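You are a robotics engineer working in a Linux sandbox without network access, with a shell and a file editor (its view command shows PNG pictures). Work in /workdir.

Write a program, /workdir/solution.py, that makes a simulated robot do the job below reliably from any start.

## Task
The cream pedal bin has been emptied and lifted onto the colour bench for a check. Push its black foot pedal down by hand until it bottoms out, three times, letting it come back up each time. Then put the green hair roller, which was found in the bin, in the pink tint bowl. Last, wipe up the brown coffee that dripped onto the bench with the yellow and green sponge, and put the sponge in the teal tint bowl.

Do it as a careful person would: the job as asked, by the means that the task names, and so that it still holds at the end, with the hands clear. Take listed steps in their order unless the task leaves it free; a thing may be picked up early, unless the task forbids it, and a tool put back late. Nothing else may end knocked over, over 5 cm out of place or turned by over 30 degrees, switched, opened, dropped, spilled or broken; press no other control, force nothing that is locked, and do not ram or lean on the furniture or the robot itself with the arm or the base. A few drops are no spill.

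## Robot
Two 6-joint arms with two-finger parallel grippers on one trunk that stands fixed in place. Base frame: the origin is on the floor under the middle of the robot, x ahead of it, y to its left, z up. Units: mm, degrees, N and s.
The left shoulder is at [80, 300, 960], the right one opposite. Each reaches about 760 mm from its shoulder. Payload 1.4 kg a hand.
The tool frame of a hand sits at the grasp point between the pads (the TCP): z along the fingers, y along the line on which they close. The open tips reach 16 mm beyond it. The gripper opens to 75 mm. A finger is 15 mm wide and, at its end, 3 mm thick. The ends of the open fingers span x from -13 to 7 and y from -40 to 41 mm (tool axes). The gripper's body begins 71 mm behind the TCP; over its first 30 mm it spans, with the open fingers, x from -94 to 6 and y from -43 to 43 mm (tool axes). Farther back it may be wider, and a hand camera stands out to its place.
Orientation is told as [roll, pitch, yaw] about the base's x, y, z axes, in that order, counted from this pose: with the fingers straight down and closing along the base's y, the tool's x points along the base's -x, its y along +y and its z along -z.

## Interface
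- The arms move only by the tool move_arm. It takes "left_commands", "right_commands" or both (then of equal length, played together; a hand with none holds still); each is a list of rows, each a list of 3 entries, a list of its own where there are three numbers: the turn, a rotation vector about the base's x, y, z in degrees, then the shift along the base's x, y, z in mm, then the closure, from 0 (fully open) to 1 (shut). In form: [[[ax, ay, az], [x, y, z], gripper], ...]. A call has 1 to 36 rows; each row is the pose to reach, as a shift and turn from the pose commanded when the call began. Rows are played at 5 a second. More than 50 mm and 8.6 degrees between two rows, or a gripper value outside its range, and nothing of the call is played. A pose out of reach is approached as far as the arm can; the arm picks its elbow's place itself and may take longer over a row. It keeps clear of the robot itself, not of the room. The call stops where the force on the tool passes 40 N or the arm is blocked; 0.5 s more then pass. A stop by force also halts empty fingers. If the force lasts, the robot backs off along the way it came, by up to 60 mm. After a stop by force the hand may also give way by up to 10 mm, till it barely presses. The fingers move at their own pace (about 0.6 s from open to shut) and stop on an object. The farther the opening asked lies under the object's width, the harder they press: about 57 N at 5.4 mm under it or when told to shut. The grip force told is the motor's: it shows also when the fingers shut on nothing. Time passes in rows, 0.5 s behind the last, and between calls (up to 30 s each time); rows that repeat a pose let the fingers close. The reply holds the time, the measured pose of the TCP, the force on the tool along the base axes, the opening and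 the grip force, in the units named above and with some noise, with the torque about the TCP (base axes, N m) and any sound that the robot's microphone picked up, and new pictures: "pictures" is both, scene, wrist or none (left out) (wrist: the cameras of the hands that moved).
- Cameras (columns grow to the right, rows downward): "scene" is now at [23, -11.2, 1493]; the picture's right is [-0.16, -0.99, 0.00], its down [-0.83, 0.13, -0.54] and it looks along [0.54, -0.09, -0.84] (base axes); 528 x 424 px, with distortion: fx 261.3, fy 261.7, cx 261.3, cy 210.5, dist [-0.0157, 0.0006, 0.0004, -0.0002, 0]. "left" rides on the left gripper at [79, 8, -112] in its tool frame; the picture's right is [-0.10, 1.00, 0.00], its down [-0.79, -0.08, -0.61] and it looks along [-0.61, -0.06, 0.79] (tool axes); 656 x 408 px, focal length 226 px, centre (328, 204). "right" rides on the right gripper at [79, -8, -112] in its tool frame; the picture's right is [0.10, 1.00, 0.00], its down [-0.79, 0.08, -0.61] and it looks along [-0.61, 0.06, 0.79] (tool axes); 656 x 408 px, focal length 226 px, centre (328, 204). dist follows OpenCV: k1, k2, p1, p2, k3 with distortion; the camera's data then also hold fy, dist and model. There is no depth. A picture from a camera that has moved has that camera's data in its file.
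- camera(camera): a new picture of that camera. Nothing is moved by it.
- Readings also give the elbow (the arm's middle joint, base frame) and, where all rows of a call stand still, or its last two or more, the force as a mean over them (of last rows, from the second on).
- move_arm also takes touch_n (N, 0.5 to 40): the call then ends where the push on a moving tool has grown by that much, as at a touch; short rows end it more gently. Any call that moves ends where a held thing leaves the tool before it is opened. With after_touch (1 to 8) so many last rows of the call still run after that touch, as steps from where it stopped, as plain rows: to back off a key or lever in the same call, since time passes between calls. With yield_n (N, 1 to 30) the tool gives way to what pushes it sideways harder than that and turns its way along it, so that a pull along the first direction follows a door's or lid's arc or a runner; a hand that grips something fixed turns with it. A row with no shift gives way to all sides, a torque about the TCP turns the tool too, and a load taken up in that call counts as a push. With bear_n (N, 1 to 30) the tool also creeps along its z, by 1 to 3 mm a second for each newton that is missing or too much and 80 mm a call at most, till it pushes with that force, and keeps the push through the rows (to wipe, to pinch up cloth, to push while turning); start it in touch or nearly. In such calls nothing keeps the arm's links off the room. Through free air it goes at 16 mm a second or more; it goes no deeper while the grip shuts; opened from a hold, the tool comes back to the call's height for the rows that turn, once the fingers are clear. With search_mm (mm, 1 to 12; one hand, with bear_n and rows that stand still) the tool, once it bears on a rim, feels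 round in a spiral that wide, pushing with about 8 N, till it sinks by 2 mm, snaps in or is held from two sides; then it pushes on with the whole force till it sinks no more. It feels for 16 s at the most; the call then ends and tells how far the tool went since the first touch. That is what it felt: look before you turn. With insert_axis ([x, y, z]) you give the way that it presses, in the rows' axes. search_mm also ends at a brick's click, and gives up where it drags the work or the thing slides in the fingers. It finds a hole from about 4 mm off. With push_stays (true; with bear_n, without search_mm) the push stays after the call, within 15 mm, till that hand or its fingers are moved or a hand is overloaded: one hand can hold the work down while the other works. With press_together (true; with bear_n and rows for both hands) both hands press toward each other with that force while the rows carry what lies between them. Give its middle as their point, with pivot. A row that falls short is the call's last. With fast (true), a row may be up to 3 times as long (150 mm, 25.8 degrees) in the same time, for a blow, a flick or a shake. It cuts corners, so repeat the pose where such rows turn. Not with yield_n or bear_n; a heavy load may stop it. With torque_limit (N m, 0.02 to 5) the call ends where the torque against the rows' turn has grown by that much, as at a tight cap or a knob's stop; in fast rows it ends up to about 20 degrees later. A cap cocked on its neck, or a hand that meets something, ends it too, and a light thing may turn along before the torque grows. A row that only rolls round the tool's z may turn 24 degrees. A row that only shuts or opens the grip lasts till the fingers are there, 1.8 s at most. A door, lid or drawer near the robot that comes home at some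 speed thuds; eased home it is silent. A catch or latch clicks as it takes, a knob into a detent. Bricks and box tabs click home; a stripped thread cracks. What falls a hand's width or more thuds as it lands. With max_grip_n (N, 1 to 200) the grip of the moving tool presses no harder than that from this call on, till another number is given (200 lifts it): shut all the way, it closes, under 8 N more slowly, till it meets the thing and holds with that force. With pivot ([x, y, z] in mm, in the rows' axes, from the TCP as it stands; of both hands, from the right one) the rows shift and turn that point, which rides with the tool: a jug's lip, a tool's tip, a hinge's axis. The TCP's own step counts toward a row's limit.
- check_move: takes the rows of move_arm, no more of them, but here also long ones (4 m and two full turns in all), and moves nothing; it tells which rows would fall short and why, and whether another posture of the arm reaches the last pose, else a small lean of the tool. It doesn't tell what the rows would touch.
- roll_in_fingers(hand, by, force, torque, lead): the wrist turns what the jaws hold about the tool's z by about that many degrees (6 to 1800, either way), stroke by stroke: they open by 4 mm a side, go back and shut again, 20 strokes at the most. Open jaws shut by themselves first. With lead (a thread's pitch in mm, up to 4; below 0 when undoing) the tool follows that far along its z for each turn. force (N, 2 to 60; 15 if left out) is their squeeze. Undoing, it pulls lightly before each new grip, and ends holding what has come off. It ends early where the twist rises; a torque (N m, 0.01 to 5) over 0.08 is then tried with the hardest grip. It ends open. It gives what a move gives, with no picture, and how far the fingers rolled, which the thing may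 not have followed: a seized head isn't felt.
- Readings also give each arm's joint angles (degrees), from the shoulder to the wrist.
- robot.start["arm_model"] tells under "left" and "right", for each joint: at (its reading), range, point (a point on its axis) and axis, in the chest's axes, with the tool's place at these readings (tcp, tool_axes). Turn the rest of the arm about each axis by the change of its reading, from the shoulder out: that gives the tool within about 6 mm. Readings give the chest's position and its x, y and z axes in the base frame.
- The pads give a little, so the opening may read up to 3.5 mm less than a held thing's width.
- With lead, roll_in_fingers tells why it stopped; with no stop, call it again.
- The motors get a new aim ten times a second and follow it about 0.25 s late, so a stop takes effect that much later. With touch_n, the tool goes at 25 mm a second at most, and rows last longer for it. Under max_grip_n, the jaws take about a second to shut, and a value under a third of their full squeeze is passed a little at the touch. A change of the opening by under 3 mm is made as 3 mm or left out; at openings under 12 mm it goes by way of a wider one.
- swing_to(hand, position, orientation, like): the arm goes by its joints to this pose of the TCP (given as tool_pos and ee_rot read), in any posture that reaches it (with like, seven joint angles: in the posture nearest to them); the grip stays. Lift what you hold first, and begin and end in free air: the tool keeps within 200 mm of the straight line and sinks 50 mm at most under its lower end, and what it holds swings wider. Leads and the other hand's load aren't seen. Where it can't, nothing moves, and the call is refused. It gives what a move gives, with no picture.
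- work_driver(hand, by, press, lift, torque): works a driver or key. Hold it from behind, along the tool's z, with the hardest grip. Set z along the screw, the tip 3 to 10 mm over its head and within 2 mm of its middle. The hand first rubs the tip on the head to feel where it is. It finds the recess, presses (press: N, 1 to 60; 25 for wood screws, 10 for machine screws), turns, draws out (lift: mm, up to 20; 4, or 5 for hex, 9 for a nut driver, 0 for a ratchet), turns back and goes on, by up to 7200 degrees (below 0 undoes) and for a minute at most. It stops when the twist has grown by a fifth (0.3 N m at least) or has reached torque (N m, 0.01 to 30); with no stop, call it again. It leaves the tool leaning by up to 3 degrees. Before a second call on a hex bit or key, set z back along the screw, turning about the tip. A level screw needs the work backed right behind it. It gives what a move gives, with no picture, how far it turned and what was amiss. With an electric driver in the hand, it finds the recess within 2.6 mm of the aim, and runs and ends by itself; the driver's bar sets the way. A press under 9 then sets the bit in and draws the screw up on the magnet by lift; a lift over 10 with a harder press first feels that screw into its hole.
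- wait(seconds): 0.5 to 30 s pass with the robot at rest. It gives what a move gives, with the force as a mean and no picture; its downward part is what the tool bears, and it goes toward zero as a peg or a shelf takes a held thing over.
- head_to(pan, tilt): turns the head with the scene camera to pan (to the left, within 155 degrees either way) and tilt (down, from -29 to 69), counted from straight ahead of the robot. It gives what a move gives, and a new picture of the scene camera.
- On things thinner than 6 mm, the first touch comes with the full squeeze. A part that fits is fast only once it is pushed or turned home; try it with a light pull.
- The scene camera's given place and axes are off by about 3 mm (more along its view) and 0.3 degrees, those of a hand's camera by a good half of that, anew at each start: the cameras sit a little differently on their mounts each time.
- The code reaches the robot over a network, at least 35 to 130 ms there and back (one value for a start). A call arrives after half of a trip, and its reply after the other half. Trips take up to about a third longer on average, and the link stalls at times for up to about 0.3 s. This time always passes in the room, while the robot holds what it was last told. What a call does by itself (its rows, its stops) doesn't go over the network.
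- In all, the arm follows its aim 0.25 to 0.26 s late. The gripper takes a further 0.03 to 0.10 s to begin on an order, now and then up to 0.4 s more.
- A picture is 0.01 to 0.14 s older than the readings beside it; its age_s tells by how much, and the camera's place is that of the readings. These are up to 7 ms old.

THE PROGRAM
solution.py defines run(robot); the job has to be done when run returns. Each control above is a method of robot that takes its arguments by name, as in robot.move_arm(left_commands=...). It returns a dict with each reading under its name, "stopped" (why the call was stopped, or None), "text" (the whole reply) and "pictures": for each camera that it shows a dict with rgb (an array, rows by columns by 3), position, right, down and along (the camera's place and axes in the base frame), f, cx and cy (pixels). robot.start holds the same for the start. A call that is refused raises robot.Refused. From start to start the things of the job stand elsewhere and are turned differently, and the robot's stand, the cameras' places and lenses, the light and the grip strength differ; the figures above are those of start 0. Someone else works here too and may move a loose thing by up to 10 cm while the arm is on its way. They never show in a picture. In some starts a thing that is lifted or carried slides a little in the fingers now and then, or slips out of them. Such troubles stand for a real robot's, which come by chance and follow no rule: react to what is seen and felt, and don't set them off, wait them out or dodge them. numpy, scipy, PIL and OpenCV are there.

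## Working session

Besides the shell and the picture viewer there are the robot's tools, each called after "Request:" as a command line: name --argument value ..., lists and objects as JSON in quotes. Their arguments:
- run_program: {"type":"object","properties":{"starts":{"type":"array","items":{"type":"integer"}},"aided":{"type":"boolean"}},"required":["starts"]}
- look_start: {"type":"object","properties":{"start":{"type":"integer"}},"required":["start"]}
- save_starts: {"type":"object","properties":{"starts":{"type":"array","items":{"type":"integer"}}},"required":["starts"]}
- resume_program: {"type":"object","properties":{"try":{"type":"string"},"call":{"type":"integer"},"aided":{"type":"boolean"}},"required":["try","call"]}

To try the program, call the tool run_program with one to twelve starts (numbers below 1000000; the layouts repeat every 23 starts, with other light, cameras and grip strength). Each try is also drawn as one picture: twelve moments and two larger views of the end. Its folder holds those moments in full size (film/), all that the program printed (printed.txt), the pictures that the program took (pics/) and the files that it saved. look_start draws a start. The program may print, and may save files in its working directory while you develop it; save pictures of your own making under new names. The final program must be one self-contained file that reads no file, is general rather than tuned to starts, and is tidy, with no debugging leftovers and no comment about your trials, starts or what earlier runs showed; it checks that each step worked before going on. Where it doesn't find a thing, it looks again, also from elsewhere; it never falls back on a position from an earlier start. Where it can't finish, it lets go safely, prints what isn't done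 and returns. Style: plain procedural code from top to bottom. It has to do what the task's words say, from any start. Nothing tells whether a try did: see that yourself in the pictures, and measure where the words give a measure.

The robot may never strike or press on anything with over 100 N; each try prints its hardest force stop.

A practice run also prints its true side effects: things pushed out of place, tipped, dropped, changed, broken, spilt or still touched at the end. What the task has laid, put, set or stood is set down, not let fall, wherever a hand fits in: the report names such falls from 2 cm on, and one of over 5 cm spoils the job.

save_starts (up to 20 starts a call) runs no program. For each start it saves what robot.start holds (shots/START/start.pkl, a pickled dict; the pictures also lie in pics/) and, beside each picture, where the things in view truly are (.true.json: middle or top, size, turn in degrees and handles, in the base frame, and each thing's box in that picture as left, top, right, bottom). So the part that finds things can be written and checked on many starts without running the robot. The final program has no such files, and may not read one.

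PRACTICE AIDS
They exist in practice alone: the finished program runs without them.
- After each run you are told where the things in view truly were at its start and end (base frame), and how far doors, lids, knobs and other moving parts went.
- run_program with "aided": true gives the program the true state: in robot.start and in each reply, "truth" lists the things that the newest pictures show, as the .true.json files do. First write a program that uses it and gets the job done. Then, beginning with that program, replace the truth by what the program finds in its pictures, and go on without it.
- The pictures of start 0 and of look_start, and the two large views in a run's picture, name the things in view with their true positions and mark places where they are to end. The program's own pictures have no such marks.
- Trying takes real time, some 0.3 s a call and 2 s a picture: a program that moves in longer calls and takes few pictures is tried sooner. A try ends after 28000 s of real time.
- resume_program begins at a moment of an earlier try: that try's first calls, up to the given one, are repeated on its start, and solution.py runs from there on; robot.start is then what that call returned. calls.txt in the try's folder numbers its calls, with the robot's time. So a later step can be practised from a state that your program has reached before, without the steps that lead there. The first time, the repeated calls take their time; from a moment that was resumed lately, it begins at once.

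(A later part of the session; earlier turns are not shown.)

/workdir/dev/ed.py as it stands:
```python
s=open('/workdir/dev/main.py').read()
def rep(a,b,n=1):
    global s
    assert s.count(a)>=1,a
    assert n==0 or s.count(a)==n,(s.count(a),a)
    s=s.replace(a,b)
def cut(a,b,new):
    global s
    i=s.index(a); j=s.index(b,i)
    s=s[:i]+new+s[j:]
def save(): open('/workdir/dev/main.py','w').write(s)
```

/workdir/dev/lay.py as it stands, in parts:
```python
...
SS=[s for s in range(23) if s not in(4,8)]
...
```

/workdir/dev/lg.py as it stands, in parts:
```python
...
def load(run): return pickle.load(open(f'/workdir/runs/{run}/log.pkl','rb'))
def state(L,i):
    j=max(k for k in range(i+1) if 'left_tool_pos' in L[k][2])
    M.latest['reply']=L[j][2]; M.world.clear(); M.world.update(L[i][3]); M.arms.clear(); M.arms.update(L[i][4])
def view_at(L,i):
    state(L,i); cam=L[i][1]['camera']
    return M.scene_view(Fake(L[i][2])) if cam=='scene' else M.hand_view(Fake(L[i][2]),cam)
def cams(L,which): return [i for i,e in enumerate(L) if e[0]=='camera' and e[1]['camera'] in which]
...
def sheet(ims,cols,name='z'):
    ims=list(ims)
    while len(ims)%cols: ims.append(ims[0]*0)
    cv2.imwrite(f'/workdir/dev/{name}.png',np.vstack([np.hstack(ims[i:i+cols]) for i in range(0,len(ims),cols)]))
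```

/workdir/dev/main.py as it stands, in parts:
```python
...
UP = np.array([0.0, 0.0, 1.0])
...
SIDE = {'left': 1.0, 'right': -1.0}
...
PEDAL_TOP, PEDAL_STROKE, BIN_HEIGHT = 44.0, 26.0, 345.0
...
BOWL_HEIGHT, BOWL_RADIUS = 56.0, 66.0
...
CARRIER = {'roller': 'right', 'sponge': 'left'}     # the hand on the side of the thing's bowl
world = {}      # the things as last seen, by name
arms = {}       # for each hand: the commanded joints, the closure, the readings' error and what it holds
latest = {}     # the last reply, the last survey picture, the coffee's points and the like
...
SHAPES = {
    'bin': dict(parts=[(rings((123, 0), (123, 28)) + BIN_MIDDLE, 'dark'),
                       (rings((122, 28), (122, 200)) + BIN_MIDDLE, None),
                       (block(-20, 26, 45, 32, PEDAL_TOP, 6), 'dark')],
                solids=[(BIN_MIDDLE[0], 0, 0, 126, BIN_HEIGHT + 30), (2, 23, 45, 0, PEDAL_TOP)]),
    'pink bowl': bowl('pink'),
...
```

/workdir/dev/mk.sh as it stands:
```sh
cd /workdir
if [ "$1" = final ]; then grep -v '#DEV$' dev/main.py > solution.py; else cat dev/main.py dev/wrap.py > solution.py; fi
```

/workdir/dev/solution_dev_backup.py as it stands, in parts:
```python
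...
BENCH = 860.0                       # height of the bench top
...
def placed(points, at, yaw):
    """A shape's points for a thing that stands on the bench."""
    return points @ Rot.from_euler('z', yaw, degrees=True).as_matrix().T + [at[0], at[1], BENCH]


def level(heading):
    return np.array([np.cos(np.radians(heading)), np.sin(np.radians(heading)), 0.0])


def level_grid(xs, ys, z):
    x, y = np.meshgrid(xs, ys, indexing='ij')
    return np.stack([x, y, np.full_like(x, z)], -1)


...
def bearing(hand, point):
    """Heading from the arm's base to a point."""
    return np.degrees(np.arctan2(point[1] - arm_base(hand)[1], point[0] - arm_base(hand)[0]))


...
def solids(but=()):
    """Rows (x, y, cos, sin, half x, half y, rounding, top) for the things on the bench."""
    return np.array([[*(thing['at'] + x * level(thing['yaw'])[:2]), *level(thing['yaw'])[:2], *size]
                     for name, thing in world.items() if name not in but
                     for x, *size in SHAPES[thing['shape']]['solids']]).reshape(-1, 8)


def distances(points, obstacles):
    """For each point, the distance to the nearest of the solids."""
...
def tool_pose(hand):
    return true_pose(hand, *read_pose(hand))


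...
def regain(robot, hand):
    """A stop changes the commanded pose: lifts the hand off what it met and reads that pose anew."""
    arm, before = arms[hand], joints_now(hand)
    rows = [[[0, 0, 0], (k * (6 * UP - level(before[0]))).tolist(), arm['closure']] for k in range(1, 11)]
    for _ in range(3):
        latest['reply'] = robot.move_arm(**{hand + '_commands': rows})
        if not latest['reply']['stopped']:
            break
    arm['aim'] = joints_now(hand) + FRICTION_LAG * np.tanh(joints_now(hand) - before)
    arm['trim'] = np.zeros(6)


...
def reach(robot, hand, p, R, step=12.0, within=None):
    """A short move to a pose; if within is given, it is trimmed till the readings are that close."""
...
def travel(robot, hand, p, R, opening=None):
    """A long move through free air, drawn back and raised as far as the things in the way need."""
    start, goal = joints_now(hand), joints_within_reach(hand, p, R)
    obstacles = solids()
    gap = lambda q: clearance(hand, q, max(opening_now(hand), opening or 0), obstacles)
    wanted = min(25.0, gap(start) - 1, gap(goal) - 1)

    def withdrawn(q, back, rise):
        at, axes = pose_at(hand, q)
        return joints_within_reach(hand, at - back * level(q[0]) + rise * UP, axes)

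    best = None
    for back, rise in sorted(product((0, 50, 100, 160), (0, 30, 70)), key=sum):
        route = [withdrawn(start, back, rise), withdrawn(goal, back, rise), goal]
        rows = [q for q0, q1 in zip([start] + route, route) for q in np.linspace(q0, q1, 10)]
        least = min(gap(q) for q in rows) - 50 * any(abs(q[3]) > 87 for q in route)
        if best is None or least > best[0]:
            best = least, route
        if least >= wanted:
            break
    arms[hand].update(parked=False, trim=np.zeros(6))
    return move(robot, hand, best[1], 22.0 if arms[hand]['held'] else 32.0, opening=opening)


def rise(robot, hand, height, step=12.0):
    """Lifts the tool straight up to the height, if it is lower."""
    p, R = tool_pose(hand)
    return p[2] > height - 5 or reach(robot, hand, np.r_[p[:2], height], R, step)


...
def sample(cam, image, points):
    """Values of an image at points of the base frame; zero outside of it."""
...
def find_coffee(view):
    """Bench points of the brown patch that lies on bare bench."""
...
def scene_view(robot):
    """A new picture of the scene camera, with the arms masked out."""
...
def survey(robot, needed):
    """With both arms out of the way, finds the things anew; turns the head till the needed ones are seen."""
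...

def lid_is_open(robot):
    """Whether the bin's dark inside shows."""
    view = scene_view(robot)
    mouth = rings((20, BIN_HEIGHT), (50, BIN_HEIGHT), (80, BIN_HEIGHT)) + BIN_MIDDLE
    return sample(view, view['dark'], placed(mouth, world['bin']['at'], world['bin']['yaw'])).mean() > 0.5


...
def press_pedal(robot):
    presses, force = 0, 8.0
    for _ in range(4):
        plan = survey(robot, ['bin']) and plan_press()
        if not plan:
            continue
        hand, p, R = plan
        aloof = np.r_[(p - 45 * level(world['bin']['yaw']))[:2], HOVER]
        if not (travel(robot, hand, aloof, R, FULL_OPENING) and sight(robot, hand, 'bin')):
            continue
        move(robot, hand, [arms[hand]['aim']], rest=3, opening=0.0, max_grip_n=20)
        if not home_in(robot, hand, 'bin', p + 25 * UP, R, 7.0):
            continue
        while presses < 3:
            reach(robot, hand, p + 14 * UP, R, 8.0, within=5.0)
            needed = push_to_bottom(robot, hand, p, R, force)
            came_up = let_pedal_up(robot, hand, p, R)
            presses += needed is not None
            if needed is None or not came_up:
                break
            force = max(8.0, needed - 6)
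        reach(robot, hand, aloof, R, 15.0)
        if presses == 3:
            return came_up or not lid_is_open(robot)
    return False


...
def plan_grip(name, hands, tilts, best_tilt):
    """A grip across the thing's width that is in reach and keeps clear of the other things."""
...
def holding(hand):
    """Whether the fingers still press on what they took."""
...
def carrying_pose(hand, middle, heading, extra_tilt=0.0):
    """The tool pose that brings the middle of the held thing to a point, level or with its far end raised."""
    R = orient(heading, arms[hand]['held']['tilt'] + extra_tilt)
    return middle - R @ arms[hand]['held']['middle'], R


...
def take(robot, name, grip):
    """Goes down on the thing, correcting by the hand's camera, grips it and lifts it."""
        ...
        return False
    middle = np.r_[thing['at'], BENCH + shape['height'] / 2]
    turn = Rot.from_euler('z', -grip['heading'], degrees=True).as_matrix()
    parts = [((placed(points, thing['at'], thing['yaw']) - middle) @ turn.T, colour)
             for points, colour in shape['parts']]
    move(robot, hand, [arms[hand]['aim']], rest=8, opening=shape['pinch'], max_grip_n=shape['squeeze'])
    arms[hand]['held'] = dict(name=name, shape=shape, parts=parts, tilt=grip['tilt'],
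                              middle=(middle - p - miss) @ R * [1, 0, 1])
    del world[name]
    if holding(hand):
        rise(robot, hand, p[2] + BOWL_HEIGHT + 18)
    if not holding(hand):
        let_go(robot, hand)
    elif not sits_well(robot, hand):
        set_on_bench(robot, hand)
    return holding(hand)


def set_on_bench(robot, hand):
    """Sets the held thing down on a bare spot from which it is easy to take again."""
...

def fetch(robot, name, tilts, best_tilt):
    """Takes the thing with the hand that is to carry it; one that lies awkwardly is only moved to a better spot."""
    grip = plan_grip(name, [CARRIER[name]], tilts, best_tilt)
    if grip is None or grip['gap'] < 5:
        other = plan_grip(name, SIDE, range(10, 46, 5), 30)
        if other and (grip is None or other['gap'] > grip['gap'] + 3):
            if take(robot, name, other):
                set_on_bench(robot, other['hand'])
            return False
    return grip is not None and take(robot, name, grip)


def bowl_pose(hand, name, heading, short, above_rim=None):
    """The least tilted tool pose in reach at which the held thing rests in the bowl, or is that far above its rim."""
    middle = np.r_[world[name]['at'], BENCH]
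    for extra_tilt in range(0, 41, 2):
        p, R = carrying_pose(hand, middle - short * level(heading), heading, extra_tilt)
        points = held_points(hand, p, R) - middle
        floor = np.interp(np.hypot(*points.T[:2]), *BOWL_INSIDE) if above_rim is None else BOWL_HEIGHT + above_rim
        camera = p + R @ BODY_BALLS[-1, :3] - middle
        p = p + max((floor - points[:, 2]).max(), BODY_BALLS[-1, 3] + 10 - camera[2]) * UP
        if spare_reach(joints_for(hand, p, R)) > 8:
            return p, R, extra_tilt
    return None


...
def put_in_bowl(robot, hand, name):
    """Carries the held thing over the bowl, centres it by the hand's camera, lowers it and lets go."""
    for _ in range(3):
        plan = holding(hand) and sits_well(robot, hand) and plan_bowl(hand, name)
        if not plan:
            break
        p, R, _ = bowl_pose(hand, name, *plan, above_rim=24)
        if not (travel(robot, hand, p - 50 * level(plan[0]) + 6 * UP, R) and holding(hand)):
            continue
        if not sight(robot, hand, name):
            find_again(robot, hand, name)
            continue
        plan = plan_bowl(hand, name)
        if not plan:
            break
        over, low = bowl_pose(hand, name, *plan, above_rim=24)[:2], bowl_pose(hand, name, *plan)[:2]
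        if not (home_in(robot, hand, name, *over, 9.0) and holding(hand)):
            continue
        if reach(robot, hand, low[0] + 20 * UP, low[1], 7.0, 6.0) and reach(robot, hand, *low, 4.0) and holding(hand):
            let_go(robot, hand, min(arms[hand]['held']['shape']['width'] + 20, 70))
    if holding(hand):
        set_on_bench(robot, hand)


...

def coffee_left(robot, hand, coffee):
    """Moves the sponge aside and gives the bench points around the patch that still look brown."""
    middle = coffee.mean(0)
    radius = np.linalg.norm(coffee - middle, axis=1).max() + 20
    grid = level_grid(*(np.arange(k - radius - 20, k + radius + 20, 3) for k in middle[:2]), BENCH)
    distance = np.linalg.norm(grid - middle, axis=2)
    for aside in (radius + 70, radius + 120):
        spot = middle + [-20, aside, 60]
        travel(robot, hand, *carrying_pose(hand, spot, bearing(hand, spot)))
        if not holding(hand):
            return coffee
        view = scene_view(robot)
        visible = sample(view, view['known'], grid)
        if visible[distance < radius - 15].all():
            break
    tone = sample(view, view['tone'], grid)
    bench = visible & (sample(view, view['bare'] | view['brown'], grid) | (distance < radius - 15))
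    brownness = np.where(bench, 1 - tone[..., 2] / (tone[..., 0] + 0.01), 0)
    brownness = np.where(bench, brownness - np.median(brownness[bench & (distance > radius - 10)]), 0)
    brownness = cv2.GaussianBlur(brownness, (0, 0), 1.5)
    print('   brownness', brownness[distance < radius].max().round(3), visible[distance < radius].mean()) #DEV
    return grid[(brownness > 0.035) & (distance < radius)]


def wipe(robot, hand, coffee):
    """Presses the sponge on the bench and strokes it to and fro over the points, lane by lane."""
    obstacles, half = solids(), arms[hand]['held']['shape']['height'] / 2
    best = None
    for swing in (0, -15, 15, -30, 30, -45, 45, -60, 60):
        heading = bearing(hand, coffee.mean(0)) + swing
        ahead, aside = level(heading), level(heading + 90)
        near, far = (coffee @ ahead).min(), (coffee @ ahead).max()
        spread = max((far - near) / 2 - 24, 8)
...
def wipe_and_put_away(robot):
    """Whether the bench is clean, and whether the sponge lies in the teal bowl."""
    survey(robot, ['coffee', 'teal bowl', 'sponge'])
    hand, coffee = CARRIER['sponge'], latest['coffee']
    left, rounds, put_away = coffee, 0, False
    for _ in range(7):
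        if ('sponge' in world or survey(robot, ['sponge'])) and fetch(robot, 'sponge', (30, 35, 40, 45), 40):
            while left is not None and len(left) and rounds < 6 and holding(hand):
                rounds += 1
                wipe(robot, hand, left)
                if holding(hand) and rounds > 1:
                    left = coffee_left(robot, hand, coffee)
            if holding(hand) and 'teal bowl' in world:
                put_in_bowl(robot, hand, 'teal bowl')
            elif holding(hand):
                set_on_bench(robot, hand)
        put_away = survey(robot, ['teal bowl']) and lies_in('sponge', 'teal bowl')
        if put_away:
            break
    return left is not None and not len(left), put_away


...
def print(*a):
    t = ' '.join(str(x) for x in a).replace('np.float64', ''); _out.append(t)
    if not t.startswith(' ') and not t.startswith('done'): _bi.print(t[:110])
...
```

```bash
cd /workdir && cp dev/solution_dev_backup.py solution.py && export OMP_NUM_THREADS=1 && python - <<'EOF'
import sys,json; sys.path.insert(0,'dev')
from lg import *
L=load('012_start39')
sc=cams(L,('scene',)); print(sc)
v0=view_at(L,sc[0]); cof=M.find_coffee(v0); print(cof.mean(0),cof.min(0),cof.max(0))
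ims=[]
for i in [sc[0]]+[k for k in sc if k>100][:2]+[sc[-1]]:
    v=view_at(L,i)
    g=level_grid(np.arange(680,400,-1.),np.arange(460,180,-1.),BENCH)
    im=sample(v,v['rgb'],g)[...,::-1].copy()
    t=sample(v,v['tone'],g); b=1-t[...,2]/(t[...,0]+.01); b-=np.median(b)
    ims.append(np.vstack([im,cv2.applyColorMap(np.clip(128+b*1500,0,255).astype(np.uint8),cv2.COLORMAP_JET)]))
sheet(ims,4)
EOF
```

```text
[6, 27, 40, 52, 56, 80, 81, 106, 114, 122, 130, 138, 158, 160]
[533.4 278.9 860. ] [501. 246. 860.] [573. 312. 860.]
```

View /workdir/dev/z.png

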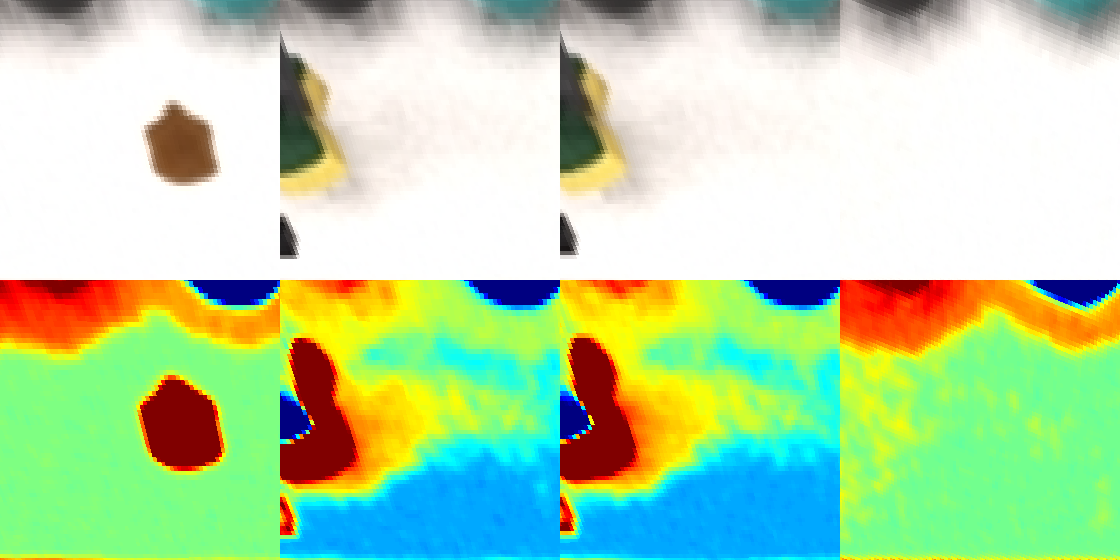

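```bash
cd /workdir/dev && export OMP_NUM_THREADS=1 && python - <<'EOF'
import json,numpy as np
from lay import *
np.set_printoptions(precision=0,suppress=True)
T=json.load(open('/workdir/shots/18/pics/000_scene.true.json'))['things']
print([t for t in T if t['name'] in('pedal','sponge')])
for s in SS:
    W=load(s); a=np.radians(W['syaw']); u=np.array([np.cos(a),np.sin(a)]); v=np.array([-u[1],u[0]])
    P=np.array([W['sponge'][:2]+i*u+j*v for i in np.linspace(-45,45,46) for j in np.linspace(-30,30,31)])-W['pedal'][:2]
    q=np.c_[abs(P[:,0]-3)-23,abs(P[:,1])-45]
    d=np.linalg.norm(np.maximum(q,0),axis=1)+np.minimum(q.max(1),0)
    print(s,'pedal',W['pedal'][:2],'sponge',W['sponge'][:2],round(W['syaw']),'gap',d.min().round(1),'roller',W['roller'][:2],'pink',W['pink'][:2],W['pink_yaw'])
EOF
```

```text
[{'name': 'pedal', 'centre': [561.0, 30.0, 899.0], 'handles': [[558.0, 30.0, 904.0]], 'moves': 'turns', 'axis': [0.0, -1.0, 0.0], 'pivot': [806.0, 30.0, 896.0], 'now': -0.0, 'shut_open': [0.0, 6.0], 'box': [200, 250, 230, 266]}, {'name': 'sponge', 'centre': [523.0, 98.0, 876.0], 'corners': [[550.0, 145.0, 877.0], [490.0, 141.0, 863.0], [496.0, 51.0, 863.0], [556.0, 55.0, 863.0]], 'top_z': 892.0, 'box': [180, 263, 212, 289]}]
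0 pedal [575.  -5.] sponge [514.  82.] -141 gap 28.4 roller [545. -81.] pink [ 471. -335.] -24.0
1 pedal [561.  -5.] sponge [488. 144.] -21 gap 63.7 roller [483. -86.] pink [ 487. -317.] 73.0
2 pedal [545.  -5.] sponge [500. 162.] -55 gap 71.8 roller [ 524. -250.] pink [ 504. -418.] -149.0
3 pedal [561. -76.] sponge [489.  29.] -117 gap 43.5 roller [ 485. -138.] pink [ 578. -446.] 95.0
5 pedal [ 494. -155.] sponge [453. -44.] -78 gap 23.9 roller [ 449. -200.] pink [ 485. -513.] -33.0
6 pedal [501. -55.] sponge [451.  32.] -46 gap 6.1 roller [ 462. -246.] pink [ 518. -433.] 158.0
7 pedal [576. -55.] sponge [480. -53.] -119 gap 28.1 roller [ 516. -229.] pink [ 476. -391.] -69.0
9 pedal [576.  -5.] sponge [551.  86.] -95 gap -1.5 roller [ 494. -152.] pink [ 520. -367.] 13.0
10 pedal [590. -55.] sponge [527.  30.] -124 gap 28.0 roller [ 561. -137.] pink [ 554. -466.] -127.0
11 pedal [561. -24.] sponge [505.  62.] -110 gap 17.7 roller [ 521. -125.] pink [ 538. -364.] 125.0
12 pedal [501.  45.] sponge [454. 184.] 180 gap 64.0 roller [475. -85.] pink [ 494. -223.] -180.0
13 pedal [548.  -5.] sponge [512. 163.] -74 gap 77.8 roller [531. -95.] pink [ 540. -408.] -137.0
14 pedal [538.  45.] sponge [489. 133.] -168 gap 18.2 roller [506. -22.] pink [ 562. -260.] -131.0
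15 pedal [536. -55.] sponge [471.  90.] -151 gap 79.2 roller [ 502. -152.] pink [ 473. -367.] 54.0
16 pedal [538.  -5.] sponge [497.  84.] -97 gap -3.3 roller [475. -59.] pink [ 550. -306.] -158.0
17 pedal [611. -29.] sponge [532.  77.] -131 gap 54.6 roller [ 585. -150.] pink [ 591. -283.] -171.0
18 pedal [561.  30.] sponge [523.  98.] -86 gap -14.9 roller [515. -65.] pink [ 546. -313.] -149.0
19 pedal [511.  54.] sponge [421. 234.] -175 gap 111.4 roller [469.   4.] pink [ 497. -228.] -4.0
20 pedal [539.  -5.] sponge [504. 132.] -106 gap 40.4 roller [490. -99.] pink [ 533. -245.] 179.0
21 pedal [546. -55.] sponge [549. 131.] 179 gap 110.5 roller [ 473. -223.] pink [ 571. -376.] -88.0
22 pedal [561.  12.] sponge [516. 126.] -75 gap 28.2 roller [ 496. -130.] pink [ 563. -321.] -173.0
```

```bash
cd /workdir && cat runs/012_start41/dev.txt | cut -c1-200 | sed -n '51,110p'; echo; grep -A22 "grip plan.*left" runs/012_start39/dev.txt | cut -c1-200 | head -24
```

```text
   miss [ 0.6 -1.5  2. ]
      T 65 128.4 hair roller [515, -66, 888] 0
      T 66 130.3 hair roller [513, -66, 954] 1
   sits 0.96 slid [-2.4 -0.4  0.1] middle [4.2 0.  6.2] tilt 30 grip 36.2 13.4
   sits 0.97 slid [-0.2  0.1  0.3] middle [1.8 0.  5.8] tilt 30 grip 36.2 13.4
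   bowl plan (0, 0, 0, 0, 54, array([ 541., -311.,  897.]))
      T 69 134.0 hair roller [496, -309, 971] 1
   sight pink bowl overlap 0.98 shift [-3.1  2.6 -1.2] turn [ 1.9  1.4 -0. ] dyaw 0.7
   bowl plan (0, 0, 0, 0, 54, array([ 541., -311.,  897.]))
      T 71 135.9 hair roller [545, -312, 966] 1
   sight pink bowl overlap 0.97 shift [-4.2  3.2 -0.9] turn [ 2.2  1.8 -0. ] dyaw -0.0
      T 73 138.4 hair roller [551, -315, 912] 2
      T 74 140.7 hair roller [549, -315, 892] 0
      T 75 142.5 hair roller [549, -315, 891] 0
   lies_in roller 1.0 1494.6878031785157
   grip plan {'score': (6.999082849273201), 'gap': (17.994354286927422), 'hand': 'left', 'p': array([518.2602979 , 119.40138442, 881.5       ]), 'heading': (273.67923471640034), 'tilt': 45, 'dev': (5,
   sight sponge overlap 0.93 shift [ 0.7 -1.7 -4.7] turn [ 1.9 -4.7 -2.1] dyaw -0.0
   sight sponge overlap 0.97 shift [ 1.8 -3.4 -4.9] turn [ 1.6 -4.7 -2.4] dyaw 0.0
   sight sponge overlap 0.96 shift [ 1.7 -2.5 -3.4] turn [ 1.6 -4.5 -2.4] dyaw 0.0
   miss [-0.1 -1.3  2.3]
      T 88 168.3 sponge [523, 98, 877] None
      T 89 170.7 sponge [514, 108, 926] None
      T 90 None sponge [515, 107, 926] None
   sits 0.83 slid [-1.   5.7 -0.5] middle [-5.7  0.  17. ] tilt 45 grip 32.5 7.8
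   wipe plan (0, 26, (74.0), (92.0))
      T 91 174.5 sponge [522, 379, 914] None
      T 92 176.1 sponge [522, 381, 883] None
      T 93 177.8 sponge [518, 381, 877] None
   wipe height -2.7817393464137012
      T 94 185.6 sponge [514, 305, 877] None
      T 95 193.2 sponge [531, 375, 876] None
      T 96 195.2 sponge [533, 383, 912] None
   wipe plan (0, 26, (74.0), (92.0))
      T 97 196.4 sponge [523, 382, 916] None
      T 98 198.0 sponge [521, 381, 883] None
      T 99 199.7 sponge [518, 381, 878] None
   wipe height -2.381739346413724
      T 100 207.5 sponge [514, 302, 877] None
      T 101 215.1 sponge [532, 375, 876] None
      T 102 217.1 sponge [531, 383, 912] None
      T 103 218.8 sponge [500, 463, 910] None
   brownness 0.006 1.0
   sits 0.81 slid [2.2 5.7 1.6] middle [-6.7  0.  22.7] tilt 45 grip 32.5 8.2
   bowl plan (0, 0, 4, 10, 34, array([698., 264., 912.]))
      T 106 222.9 sponge [663, 275, 972] None
   sight teal bowl overlap 0.94 shift [  0.9  15.4 -15.8] turn [-0.1 -4.2 -2.4] dyaw 2.6
   bowl plan (0, 0, 6, 12, 34, array([697., 264., 911.]))
      T 108 224.9 sponge [714, 250, 978] None
   sight teal bowl overlap 0.96 shift [ 0.1 13.  -6.1] turn [ 2.  -4.  -2.6] dyaw 4.0
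      T 110 225.8 sponge [715, 249, 953] None
      T 111 226.8 sponge [716, 249, 967] None
   sight teal bowl overlap 0.97 shift [-0.6  8.1 -5.1] turn [ 3.4 -3.5 -2.8] dyaw 3.3
      T 113 227.9 sponge [718, 255, 970] None
   sight teal bowl overlap 0.98 shift [ 0.1  7.4 -3.8] turn [ 3.9 -2.7 -2.9] dyaw 3.2
      T 115 230.4 sponge [717, 254, 931] None
      T 116 231.3 sponge [717, 254, 920] None
      T 117 233.1 sponge [718, 254, 901] None
      T 118 234.9 sponge [720, 255, 899] None
   lies_in sponge 1.0 4588.234182348346
done: press the pedal three times

   grip plan {'score': (13.758231485545226), 'gap': (18.350424696291924), 'hand': 'left', 'p': array([497.49190315,  89.91525453, 881.5       ]), 'heading': (259.6389093598638), 'tilt': 40, 'dev': (5,
   sight sponge overlap 0.95 shift [ 2.1 -0.1 -7.1] turn [ 1.  -1.4 -1.4] dyaw 0.0
   sight sponge overlap 0.97 shift [ 3.  -0.5 -6.8] turn [ 0.6 -1.4 -1.5] dyaw 0.0
   sight sponge overlap 0.94 shift [ 3.7  1.  -4.6] turn [ 1.  -1.7 -1.4] dyaw -0.0
   miss [-0.5 -0.5  4.6]
   sight sponge overlap 0.97 shift [ 3.5 -0.6 -4.8] turn [ 0.8 -1.5 -1.4] dyaw -0.0
   miss [ 1.7 -1.4  1.9]
      T 90 168.8 sponge [496, 88, 877] None
      T 91 170.8 sponge [496, 88, 941] None
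      T 92 None sponge [496, 88, 942] None
   sits 0.82 slid [ 1.7  4.8 -1.8] middle [6.1 0.  4.7] tilt 40 grip 33.1 8.2
   wipe plan (0, 39, (72.0), (95.0))
      T 93 174.7 sponge [531, 323, 917] None
      T 94 176.2 sponge [531, 325, 887] None
      T 95 178.0 sponge [529, 326, 878] None
   wipe height -2.685452234239051
      T 96 185.8 sponge [513, 244, 877] None
      T 97 193.3 sponge [540, 322, 877] None
      T 98 195.3 sponge [543, 326, 916] None
   wipe plan (0, 39, (72.0), (95.0))
      T 99 196.5 sponge [532, 326, 919] None
      T 100 198.1 sponge [531, 326, 885] None
      T 101 199.8 sponge [528, 326, 878] None
```

```bash
cd /workdir && python - <<'EOF'
import sys; sys.path.insert(0,'dev')
from ed import *
# sponge under the pedal
rep('''def lid_is_open(robot):''','''def sponge_under_pedal():
    """Whether the sponge reaches under the pedal, where it would keep it from bottoming out."""
    if 'sponge' not in world or 'bin' not in world:
        return False
    sponge_, half = world['sponge'], SHAPES[world['sponge']['shape']]['width'] / 2
    foot = level_grid(np.linspace(-45, 45, 19), np.linspace(-half, half, 13), 0).reshape(-1, 3)
    obstacles = solids()
    gaps = distances(placed(foot, sponge_['at'], sponge_['yaw']), obstacles[obstacles[:, 7] == PEDAL_TOP])
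    print('   pedal gap', gaps.min().round(1)) #DEV
    return gaps.min() < 3


def lid_is_open(robot):''')
rep('''    presses, force = 0, 8.0
    for _ in range(4):
''','''    for _ in range(3):
        if not (survey(robot, ['bin']) and sponge_under_pedal()):
            break
        move_aside(robot, 'sponge')
    presses, force = 0, 8.0
    for _ in range(4):
''')
rep('''    del world[name]
    if holding(hand):
        rise(robot, hand, p[2] + BOWL_HEIGHT + 18)
''','''    if name == 'sponge' and sponge_under_pedal() and holding(hand):
        away = np.r_[thing['at'] - world['bin']['at'], 0]
        reach(robot, hand, tool_pose(hand)[0] + 40 * away / np.linalg.norm(away), R, 6.0)
    del world[name]
    if holding(hand):
        rise(robot, hand, p[2] + BOWL_HEIGHT + 18)
''')
cut('def fetch(robot','def bowl_pose(','''def move_aside(robot, name, least_gap=-np.inf):
    """Moves a thing to a better spot, if either hand has a grip with that much room. False if none has."""
    grip = plan_grip(name, SIDE, range(10, 46, 5), 30)
    if grip is None or grip['gap'] < least_gap:
        return False
    if take(robot, name, grip):
        set_on_bench(robot, grip['hand'])
    return True


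def fetch(robot, name, tilts, best_tilt):
    """Takes the thing with the hand that is to carry it; one that lies awkwardly is only moved to a better spot."""
    grip = plan_grip(name, [CARRIER[name]], tilts, best_tilt)
    if grip is None:
        move_aside(robot, name)
        return False
    return not (grip['gap'] < 5 and move_aside(robot, name, grip['gap'] + 3)) and take(robot, name, grip)


''')
# stay over the bench
rep('''        if not (travel(robot, hand, p - 50 * level(plan[0]) + 6 * UP, R) and holding(hand)):''',
'''        stand_off = 50 if arms[hand]['held']['name'] == 'sponge' else 0     # the sponge would hide the bowl
        if not (travel(robot, hand, p - stand_off * level(plan[0]) + 6 * UP, R) and holding(hand)):''')
rep('''    for back, rise in sorted(product((0, 50, 100, 160), (0, 30, 70)), key=sum):
        route = [withdrawn(start, back, rise), withdrawn(goal, back, rise), goal]''',
'''    back_cost = 3 if arms[hand]['held'] else 1          # what is carried is to stay over the bench
    for back, lift in sorted(product((0, 50, 100, 160), (0, 30, 70)), key=lambda way: back_cost * way[0] + way[1]):
        route = [withdrawn(start, back, lift), withdrawn(goal, back, lift), goal]''')
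rep('''    def withdrawn(q, back, rise):''','''    def withdrawn(q, back, lift):''')
rep('''at - back * level(q[0]) + rise * UP, axes)''','''at - back * level(q[0]) + lift * UP, axes)''')
# coffee
cut('def coffee_left(','def wipe(','''def stains(view, coffee):
    """The bench points around the patch that still look brown; None if the patch is partly hidden."""
    middle = coffee.mean(0)
    radius = np.linalg.norm(coffee - middle, axis=1).max() + 20
    grid = level_grid(*(np.arange(k - radius - 20, k + radius + 20, 3) for k in middle[:2]), BENCH)
    distance, visible = np.linalg.norm(grid - middle, axis=2), sample(view, view['known'], grid)
    if not visible[distance < radius - 15].all():
        return None
    tone = sample(view, view['tone'], grid)
    bench = visible & (sample(view, view['bare'] | view['brown'], grid) | (distance < radius - 15))
    brownness = np.where(bench, 1 - tone[..., 2] / (tone[..., 0] + 0.01), 0)
    brownness = np.where(bench, brownness - np.median(brownness[bench & (distance > radius - 10)]), 0)
    brownness = cv2.GaussianBlur(brownness, (0, 0), 1.5)
    overexposed = np.percentile(sample(view, view['rgb'], grid)[bench][:, 0], 80) > 252    # shade then looks warm
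    print('   brownness', brownness[distance < radius].max().round(3), visible[distance < radius].mean(), overexposed) #DEV
    return grid[(brownness > (0.07 if overexposed else 0.035)) & (distance < radius)]


def coffee_left(robot, hand, coffee):
    """Moves the sponge aside and gives what is left of the coffee; all of it, if that can't be seen."""
    for aside in (90, 140):
        spot = coffee.mean(0) + [-20, np.ptp(coffee, axis=0).max() / 2 + aside, 60]
        travel(robot, hand, *carrying_pose(hand, spot, bearing(hand, spot)))
        left = stains(scene_view(robot), coffee) if holding(hand) else coffee
        if left is not None:
            return left
    return coffee


''')
rep('''    return left is not None and not len(left), put_away
''','''    left = None if coffee is None else stains(latest['survey'], coffee)
    return left is not None and not len(left), put_away
''')
save()
EOF
export OMP_NUM_THREADS=1; python - <<'EOF'
import sys,glob,os; sys.path.insert(0,'/workdir/dev')
from lg import *
for d in sorted(glob.glob('/workdir/runs/01[012]_*')):
    L=load(os.path.basename(d)); sc=cams(L,('scene',))
    cof=M.find_coffee(view_at(L,sc[0])); out=[]; M.print=lambda *a:out.append(a[1:])
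    r=[M.stains(view_at(L,i),cof) for i in sc if i>85 and (L[i][4]['left']['held'] or i==sc[-1])]
    state(L,sc[0]+1); g=M.sponge_under_pedal()
    print(os.path.basename(d),[None if x is None else len(x) for x in r],[tuple(float(np.round(v,3)) for v in o) for o in out],g)
EOF
```

```text
Traceback (most recent call last):
numpy._core._exceptions._UFuncOutputCastingError: Cannot cast ufunc 'multiply' output from dtype('float64') to dtype('bool') with casting rule 'same_kind'

During handling of the above exception, another exception occurred:

Traceback (most recent call last):
  File "<stdin>", line 8, in <module>
  File "<stdin>", line 8, in <genexpr>
numpy._core._exceptions._UFuncOutputCastingError: Cannot cast ufunc 'multiply' output from dtype('float64') to dtype('bool') with casting rule 'same_kind'
```

```bash
cd /workdir; export OMP_NUM_THREADS=1; python - <<'EOF'
import sys,glob,os; sys.path.insert(0,'/workdir/dev')
from lg import *
for d in sorted(glob.glob('/workdir/runs/01[012]_*')):
    L=load(os.path.basename(d)); sc=cams(L,('scene',))
    cof=M.find_coffee(view_at(L,sc[0])); out=[]; M.print=lambda *a:out.append(a[1:])
    r=[M.stains(view_at(L,i),cof) for i in sc if i>85 and (L[i][4]['left']['held'] or i==sc[-1])]
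    state(L,sc[0]+1); g=M.sponge_under_pedal()
    print(os.path.basename(d),[None if x is None else len(x) for x in r],[tuple(round(float(v),3) for v in o) for o in out],g)
EOF
```

```text
010_start10 [0, 0] [(0.017, 1.0, 0.0), (0.006, 1.0, 0.0), (23.7,)] False
010_start20 [0, 0] [(0.013, 1.0, 0.0), (0.006, 1.0, 0.0), (38.9,)] False
010_start24 [0, 0] [(0.017, 1.0, 0.0), (0.008, 1.0, 0.0), (64.6,)] False
010_start26 [0, 0] [(0.014, 1.0, 0.0), (0.006, 1.0, 0.0), (38.5,)] False
011_start29 [0, 0] [(0.017, 1.0, 0.0), (0.006, 1.0, 0.0), (1.5,)] True
011_start30 [0, 0] [(0.014, 1.0, 0.0), (0.004, 1.0, 0.0), (24.2,)] False
011_start32 [0, 0] [(0.008, 1.0, 0.0), (0.009, 1.0, 0.0), (-1.4,)] True
011_start34 [784] [(0.729, 1.0, 0.0), (13.6,)] False
011_start35 [0, 0] [(0.018, 1.0, 0.0), (0.006, 1.0, 0.0), (64.3,)] False
011_start36 [113, 0, 0] [(0.039, 1.0, 0.0), (0.016, 1.0, 0.0), (0.006, 1.0, 0.0), (81.1,)] False
012_start34 [0, 0] [(0.014, 1.0, 0.0), (0.004, 1.0, 0.0), (13.7,)] False
012_start38 [0, 0] [(0.016, 1.0, 0.0), (0.007, 1.0, 0.0), (77.0,)] False
012_start39 [0, 0, 0, 0, 0, 0] [(0.041, 1.0, 1.0), (0.041, 1.0, 1.0), (0.042, 1.0, 1.0), (0.043, 1.0, 1.0), (0.042, 1.0, 1.0), (0.007, 1.0, 1.0), (-4.7,)] True
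012_start41 [0, 0] [(0.006, 1.0, 0.0), (0.008, 1.0, 0.0), (-19.4,)] True
012_start44 [0, 0] [(0.016, 1.0, 0.0), (0.007, 1.0, 0.0), (108.5,)] False
012_start45 [0, 0] [(0.008, 1.0, 0.0), (0.006, 1.0, 0.0), (27.6,)] False
```

```bash
cd /workdir && python - <<'EOF'
import sys; sys.path.insert(0,'dev')
from ed import *
rep("    return gaps.min() < 3\n","    return gaps.min() < 0\n")
rep("Whether the sponge reaches under the pedal, where it would keep it from bottoming out.","Whether the sponge reaches under the pedal, where it would keep the pedal from bottoming out.")
save()
EOF
sh dev/mk.sh && python -c "import solution"
```

```text
(no output)
```

Request:
run_program --starts '[41,55,62,38]' --aided true

```text
start 41: the program ran to its end; ended at 282 s after 136 calls; force stops 0; side effects: none; picture: runs/015_start41/film.png
truly, at the start (base frame, mm): pedal middle [561.0, 30.0, 899.0], turned to -0.0 degrees (shut 0.0, open 6.0); hair roller middle [515.0, -65.0, 887.0], turned -145.0 degrees; tint bowl middle [531.0, -322.0, 888.0], turned -149.0 degrees; sponge middle [523.0, 98.0, 876.0]; tint bowl middle [722.0, 237.0, 888.0], turned -90.0 degrees; tint brush middle [515.0, 565.0, 863.0], turned 0.0 degrees; middle right top colour drawer middle [597.0, -368.0, 660.0], slid to 0.0 (shut 0.0, open 352.0); tint bowl middle [722.0, 417.0, 888.0], turned -90.0 degrees; tint brush middle [515.0, 635.0, 863.0], turned 0.0 degrees; kitchen scale tare button middle [674.0, 540.0, 879.0], slid to -0.0 (shut 0.0, open 2.0); hair tress middle [794.0, -272.0, 863.0], its own corners [[665.0, -229.0, 863.0], [663.0, -304.0, 863.0], [923.0, -309.0, 863.0], [924.0, -234.0, 863.0]], 100% lying open; hair tress middle [794.0, -372.0, 863.0], its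 own corners [[665.0, -329.0, 863.0], [663.0, -404.0, 863.0], [923.0, -409.0, 863.0], [924.0, -334.0, 864.0]], 100% lying open; hair tress middle [794.0, -172.0, 863.0], its own corners [[665.0, -129.0, 863.0], [663.0, -204.0, 864.0], [922.0, -209.0, 863.0], [924.0, -134.0, 863.0]], 100% lying open; pedal bin middle [711.0, 30.0, 1032.0], turned -90.0 degrees; middle left colour door middle [438.0, 227.0, 458.0], turned to 0.0 degrees (shut 0.0, open 100.0)
truly, at the end (base frame, mm): pedal middle [561.0, 30.0, 899.0], turned to -0.0 degrees (shut 0.0, open 6.0); hair roller middle [553.0, -316.0, 891.0], turned 177.0 degrees; tint bowl middle [531.0, -322.0, 888.0], turned -149.0 degrees; sponge middle [722.0, 253.0, 898.0]; tint bowl middle [722.0, 236.0, 888.0], turned -90.0 degrees; tint brush middle [515.0, 565.0, 863.0], turned 0.0 degrees; tint brush middle [515.0, 635.0, 863.0], turned 0.0 degrees; paddle brush middle [470.0, -826.0, 874.0], turned -93.0 degrees
truly, parts that move: pedal turns from 0 (shut) to 6 (open) degrees: -0 at the start, -0 to 6.5 on the way, -0 at the end; middle right top colour drawer slides from 0 (shut) to 352 (open) mm: 0 at the start, 0 to 0 on the way, 0 at the end; kitchen scale tare button slides from 0 (shut) to 2 (open) mm: -0 at the start, -0 to -0 on the way, -0 at the end; middle left colour door turns from 0 (shut) to 100 (open) degrees: 0 at the start, 0 to 0 on the way, 0 at the end; pedal bin lid turns from 0 (shut) to 94 (open) degrees: -0 at the start, -0 to 29.9 on the way, -0 at the end; 30 vol developer pump slides from 0 (shut) to 13 (open) mm: -0 at the start, -0 to -0 on the way, -0 at the end; 20 vol developer pump slides from 0 (shut) to 13 (open) mm: -0 at the start, -0 to -0 on the way, -0 at the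 end; wringer crank turns from 0 (shut) to 360 (open) degrees: 0 at the start, 0 to 0 on the way, 0 at the end

start 55: the program ran to its end; ended at 279 s after 138 calls; force stops 0; side effects: none; picture: runs/015_start55/film.png
truly, at the start (base frame, mm): pedal middle [576.0, -5.0, 899.0], turned to -0.0 degrees (shut 0.0, open 6.0); hair roller middle [494.0, -152.0, 887.0], turned -63.0 degrees; tint bowl middle [538.0, -363.0, 888.0], turned 13.0 degrees; sponge middle [551.0, 86.0, 876.0]; tint bowl middle [750.0, 210.0, 888.0], turned 5.0 degrees; tint brush middle [529.0, 530.0, 863.0], turned 0.0 degrees; middle right top colour drawer middle [597.0, -418.0, 660.0], slid to 0.0 (shut 0.0, open 352.0); tint brush middle [529.0, 600.0, 863.0], turned 0.0 degrees; tint bowl middle [736.0, 382.0, 888.0], turned -90.0 degrees; kitchen scale tare button middle [688.0, 505.0, 879.0], slid to -0.0 (shut 0.0, open 2.0); hair tress middle [794.0, -322.0, 863.0], its own corners [[665.0, -279.0, 863.0], [663.0, -354.0, 863.0], [923.0, -359.0, 863.0], [924.0, -284.0, 863.0]], 100% lying open; hair tress middle [794.0, -222.0, 863.0], its own corners [[665.0, -179.0, 863.0], [663.0, -254.0, 864.0], [922.0, -259.0, 863.0], [924.0, -184.0, 863.0]], 100% lying open; hair tress middle [794.0, -422.0, 863.0], its own corners [[665.0, -379.0, 863.0], [663.0, -454.0, 863.0], [923.0, -459.0, 863.0], [924.0, -384.0, 864.0]], 100% lying open; pedal bin middle [726.0, -5.0, 1032.0], turned -90.0 degrees; middle left colour door middle [438.0, 177.0, 458.0], turned to 0.0 degrees (shut 0.0, open 100.0)
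truly, at the end (base frame, mm): pedal middle [576.0, -5.0, 899.0], turned to -0.0 degrees (shut 0.0, open 6.0); hair roller middle [519.0, -366.0, 891.0], turned -89.0 degrees; tint bowl middle [538.0, -363.0, 888.0], turned 13.0 degrees; sponge middle [730.0, 207.0, 899.0]; tint bowl middle [747.0, 209.0, 888.0], turned 5.0 degrees; tint brush middle [529.0, 530.0, 863.0], turned 0.0 degrees; tint brush middle [529.0, 600.0, 863.0], turned 0.0 degrees; colour cream tube middle [546.0, 740.0, 869.0], turned -90.0 degrees
truly, parts that move: pedal turns from 0 (shut) to 6 (open) degrees: -0 at the start, -0 to 6.5 on the way, -0 at the end; middle right top colour drawer slides from 0 (shut) to 352 (open) mm: 0 at the start, 0 to 0 on the way, 0 at the end; kitchen scale tare button slides from 0 (shut) to 2 (open) mm: -0 at the start, -0 to -0 on the way, -0 at the end; middle left colour door turns from 0 (shut) to 100 (open) degrees: 0 at the start, 0 to 0 on the way, 0 at the end; pedal bin lid turns from 0 (shut) to 94 (open) degrees: -0 at the start, -0 to 16 on the way, -0 at the end; 30 vol developer pump slides from 0 (shut) to 13 (open) mm: -0 at the start, -0 to -0 on the way, -0 at the end; flat iron arm turns from 9 (shut) to 0 (open) degrees: 9 at the start, 9 to 9 on the way, 9 at the end; wringer crank turns from 0 (shut) to 360 (open) degrees: 0 at the start, 0 to 0 on the way, 0 at the end
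left arm: stopped in row 4 (left hand): the held thing left the tool; the commanded pose is now the measured o

start 62: the program ran to its end; ended at 269 s after 133 calls; force stops 0; side effects: none; picture: runs/015_start62/film.png
truly, at the start (base frame, mm): pedal middle [538.0, -5.0, 899.0], turned to -0.0 degrees (shut 0.0, open 6.0); hair roller middle [475.0, -59.0, 887.0], turned 124.0 degrees; tint bowl middle [533.0, -313.0, 888.0], turned -158.0 degrees; sponge middle [497.0, 84.0, 876.0]; tint bowl middle [699.0, 202.0, 888.0], turned -90.0 degrees; tint brush middle [492.0, 530.0, 863.0], turned 0.0 degrees; tint bowl middle [699.0, 382.0, 888.0], turned -90.0 degrees; middle right top colour drawer middle [597.0, -418.0, 660.0], slid to 0.0 (shut 0.0, open 352.0); tint brush middle [492.0, 600.0, 863.0], turned 0.0 degrees; kitchen scale tare button middle [651.0, 505.0, 879.0], slid to -0.0 (shut 0.0, open 2.0); hair tress middle [794.0, -322.0, 863.0], its own corners [[665.0, -279.0, 863.0], [663.0, -354.0, 863.0], [923.0, -359.0, 863.0], [924.0, -284.0, 863.0]], 100% lying open; hair tress middle [794.0, -222.0, 863.0], its own corners [[665.0, -179.0, 863.0], [663.0, -254.0, 864.0], [922.0, -259.0, 863.0], [924.0, -184.0, 863.0]], 100% lying open; hair tress middle [794.0, -422.0, 863.0], its own corners [[665.0, -379.0, 863.0], [663.0, -454.0, 863.0], [923.0, -459.0, 863.0], [924.0, -384.0, 864.0]], 100% lying open; pedal bin middle [688.0, -5.0, 1032.0], turned -90.0 degrees; kitchen scale middle [737.0, 560.0, 869.0], turned -90.0 degrees; middle left colour door middle [438.0, 177.0, 458.0], turned to 0.0 degrees (shut 0.0, open 100.0)
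truly, at the end (base frame, mm): pedal middle [538.0, -5.0, 899.0], turned to -0.0 degrees (shut 0.0, open 6.0); hair roller middle [548.0, -306.0, 891.0], turned 93.0 degrees; tint bowl middle [533.0, -313.0, 888.0], turned -158.0 degrees; sponge middle [696.0, 218.0, 897.0]; tint bowl middle [696.0, 201.0, 888.0], turned -89.0 degrees; tint brush middle [492.0, 530.0, 863.0], turned 0.0 degrees; tint brush middle [492.0, 600.0, 863.0], turned 0.0 degrees; colour cream tube middle [546.0, 740.0, 869.0], turned -90.0 degrees
truly, parts that move: pedal turns from 0 (shut) to 6 (open) degrees: -0 at the start, -0 to 6.5 on the way, -0 at the end; middle right top colour drawer slides from 0 (shut) to 352 (open) mm: 0 at the start, 0 to 0 on the way, 0 at the end; kitchen scale tare button slides from 0 (shut) to 2 (open) mm: -0 at the start, -0 to -0 on the way, -0 at the end; middle left colour door turns from 0 (shut) to 100 (open) degrees: 0 at the start, 0 to 0 on the way, 0 at the end; pedal bin lid turns from 0 (shut) to 94 (open) degrees: -0 at the start, -0 to 35.4 on the way, -0 at the end; 30 vol developer pump slides from 0 (shut) to 13 (open) mm: -0 at the start, -0 to -0 on the way, -0 at the end; wringer crank turns from 0 (shut) to 360 (open) degrees: 0 at the start, 0 to 0 on the way, 0 at the end; 20 vol developer pump slides from 0 (shut) to 13 (open) mm: -0 at the start, -0 to -0 on the way, -0 at the end

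start 38: the program ran to its end; ended at 259 s after 120 calls; force stops 0; side effects: none; picture: runs/015_start38/film.png
truly, at the start (base frame, mm): pedal middle [536.0, -55.0, 899.0], turned to -0.0 degrees (shut 0.0, open 6.0); hair roller middle [502.0, -152.0, 887.0], turned 13.0 degrees; tint bowl middle [484.0, -352.0, 888.0], turned 54.0 degrees; sponge middle [471.0, 90.0, 876.0]; tint bowl middle [682.0, 163.0, 888.0], turned 174.0 degrees; tint brush middle [490.0, 480.0, 863.0], turned 0.0 degrees; tint brush middle [490.0, 550.0, 863.0], turned 0.0 degrees; tint bowl middle [697.0, 332.0, 888.0], turned -90.0 degrees; kitchen scale middle [735.0, 510.0, 869.0], turned -90.0 degrees; middle right top colour drawer middle [597.0, -468.0, 660.0], slid to 0.0 (shut 0.0, open 352.0); colour cream tube middle [546.0, 690.0, 869.0], turned -90.0 degrees; tube cap middle [610.0, 690.0, 874.0], turned -90.0 degrees
truly, at the end (base frame, mm): pedal middle [536.0, -55.0, 899.0], turned to -0.0 degrees (shut 0.0, open 6.0); hair roller middle [477.0, -369.0, 891.0], turned -26.0 degrees; tint bowl middle [484.0, -353.0, 888.0], turned 54.0 degrees; sponge middle [701.0, 162.0, 897.0]; tint bowl middle [682.0, 163.0, 888.0], turned 175.0 degrees; tint brush middle [490.0, 550.0, 863.0], turned 0.0 degrees; tint brush middle [490.0, 480.0, 863.0], turned 0.0 degrees
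truly, parts that move: pedal turns from 0 (shut) to 6 (open) degrees: -0 at the start, -0 to 6.5 on the way, -0 at the end; middle right top colour drawer slides from 0 (shut) to 352 (open) mm: 0 at the start, 0 to 0 on the way, 0 at the end; wringer crank turns from 0 (shut) to 360 (open) degrees: 0 at the start, 0 to 0 on the way, 0 at the end; pedal bin lid turns from 0 (shut) to 94 (open) degrees: -0 at the start, -0 to 25.9 on the way, -0 at the end; 30 vol developer pump slides from 0 (shut) to 13 (open) mm: -0 at the start, -0 to -0 on the way, -0 at the end; foil feed button slides from 0 (shut) to 3 (open) mm: -0 at the start, -0 to -0 on the way, -0 at the end; middle left colour door turns from 0 (shut) to 100 (open) degrees: 0 at the start, 0 to 0 on the way, 0 at the end; 20 vol developer pump slides from 0 (shut) to 13 (open) mm: -0 at the start, -0 to -0 on the way, -0 at the end
```

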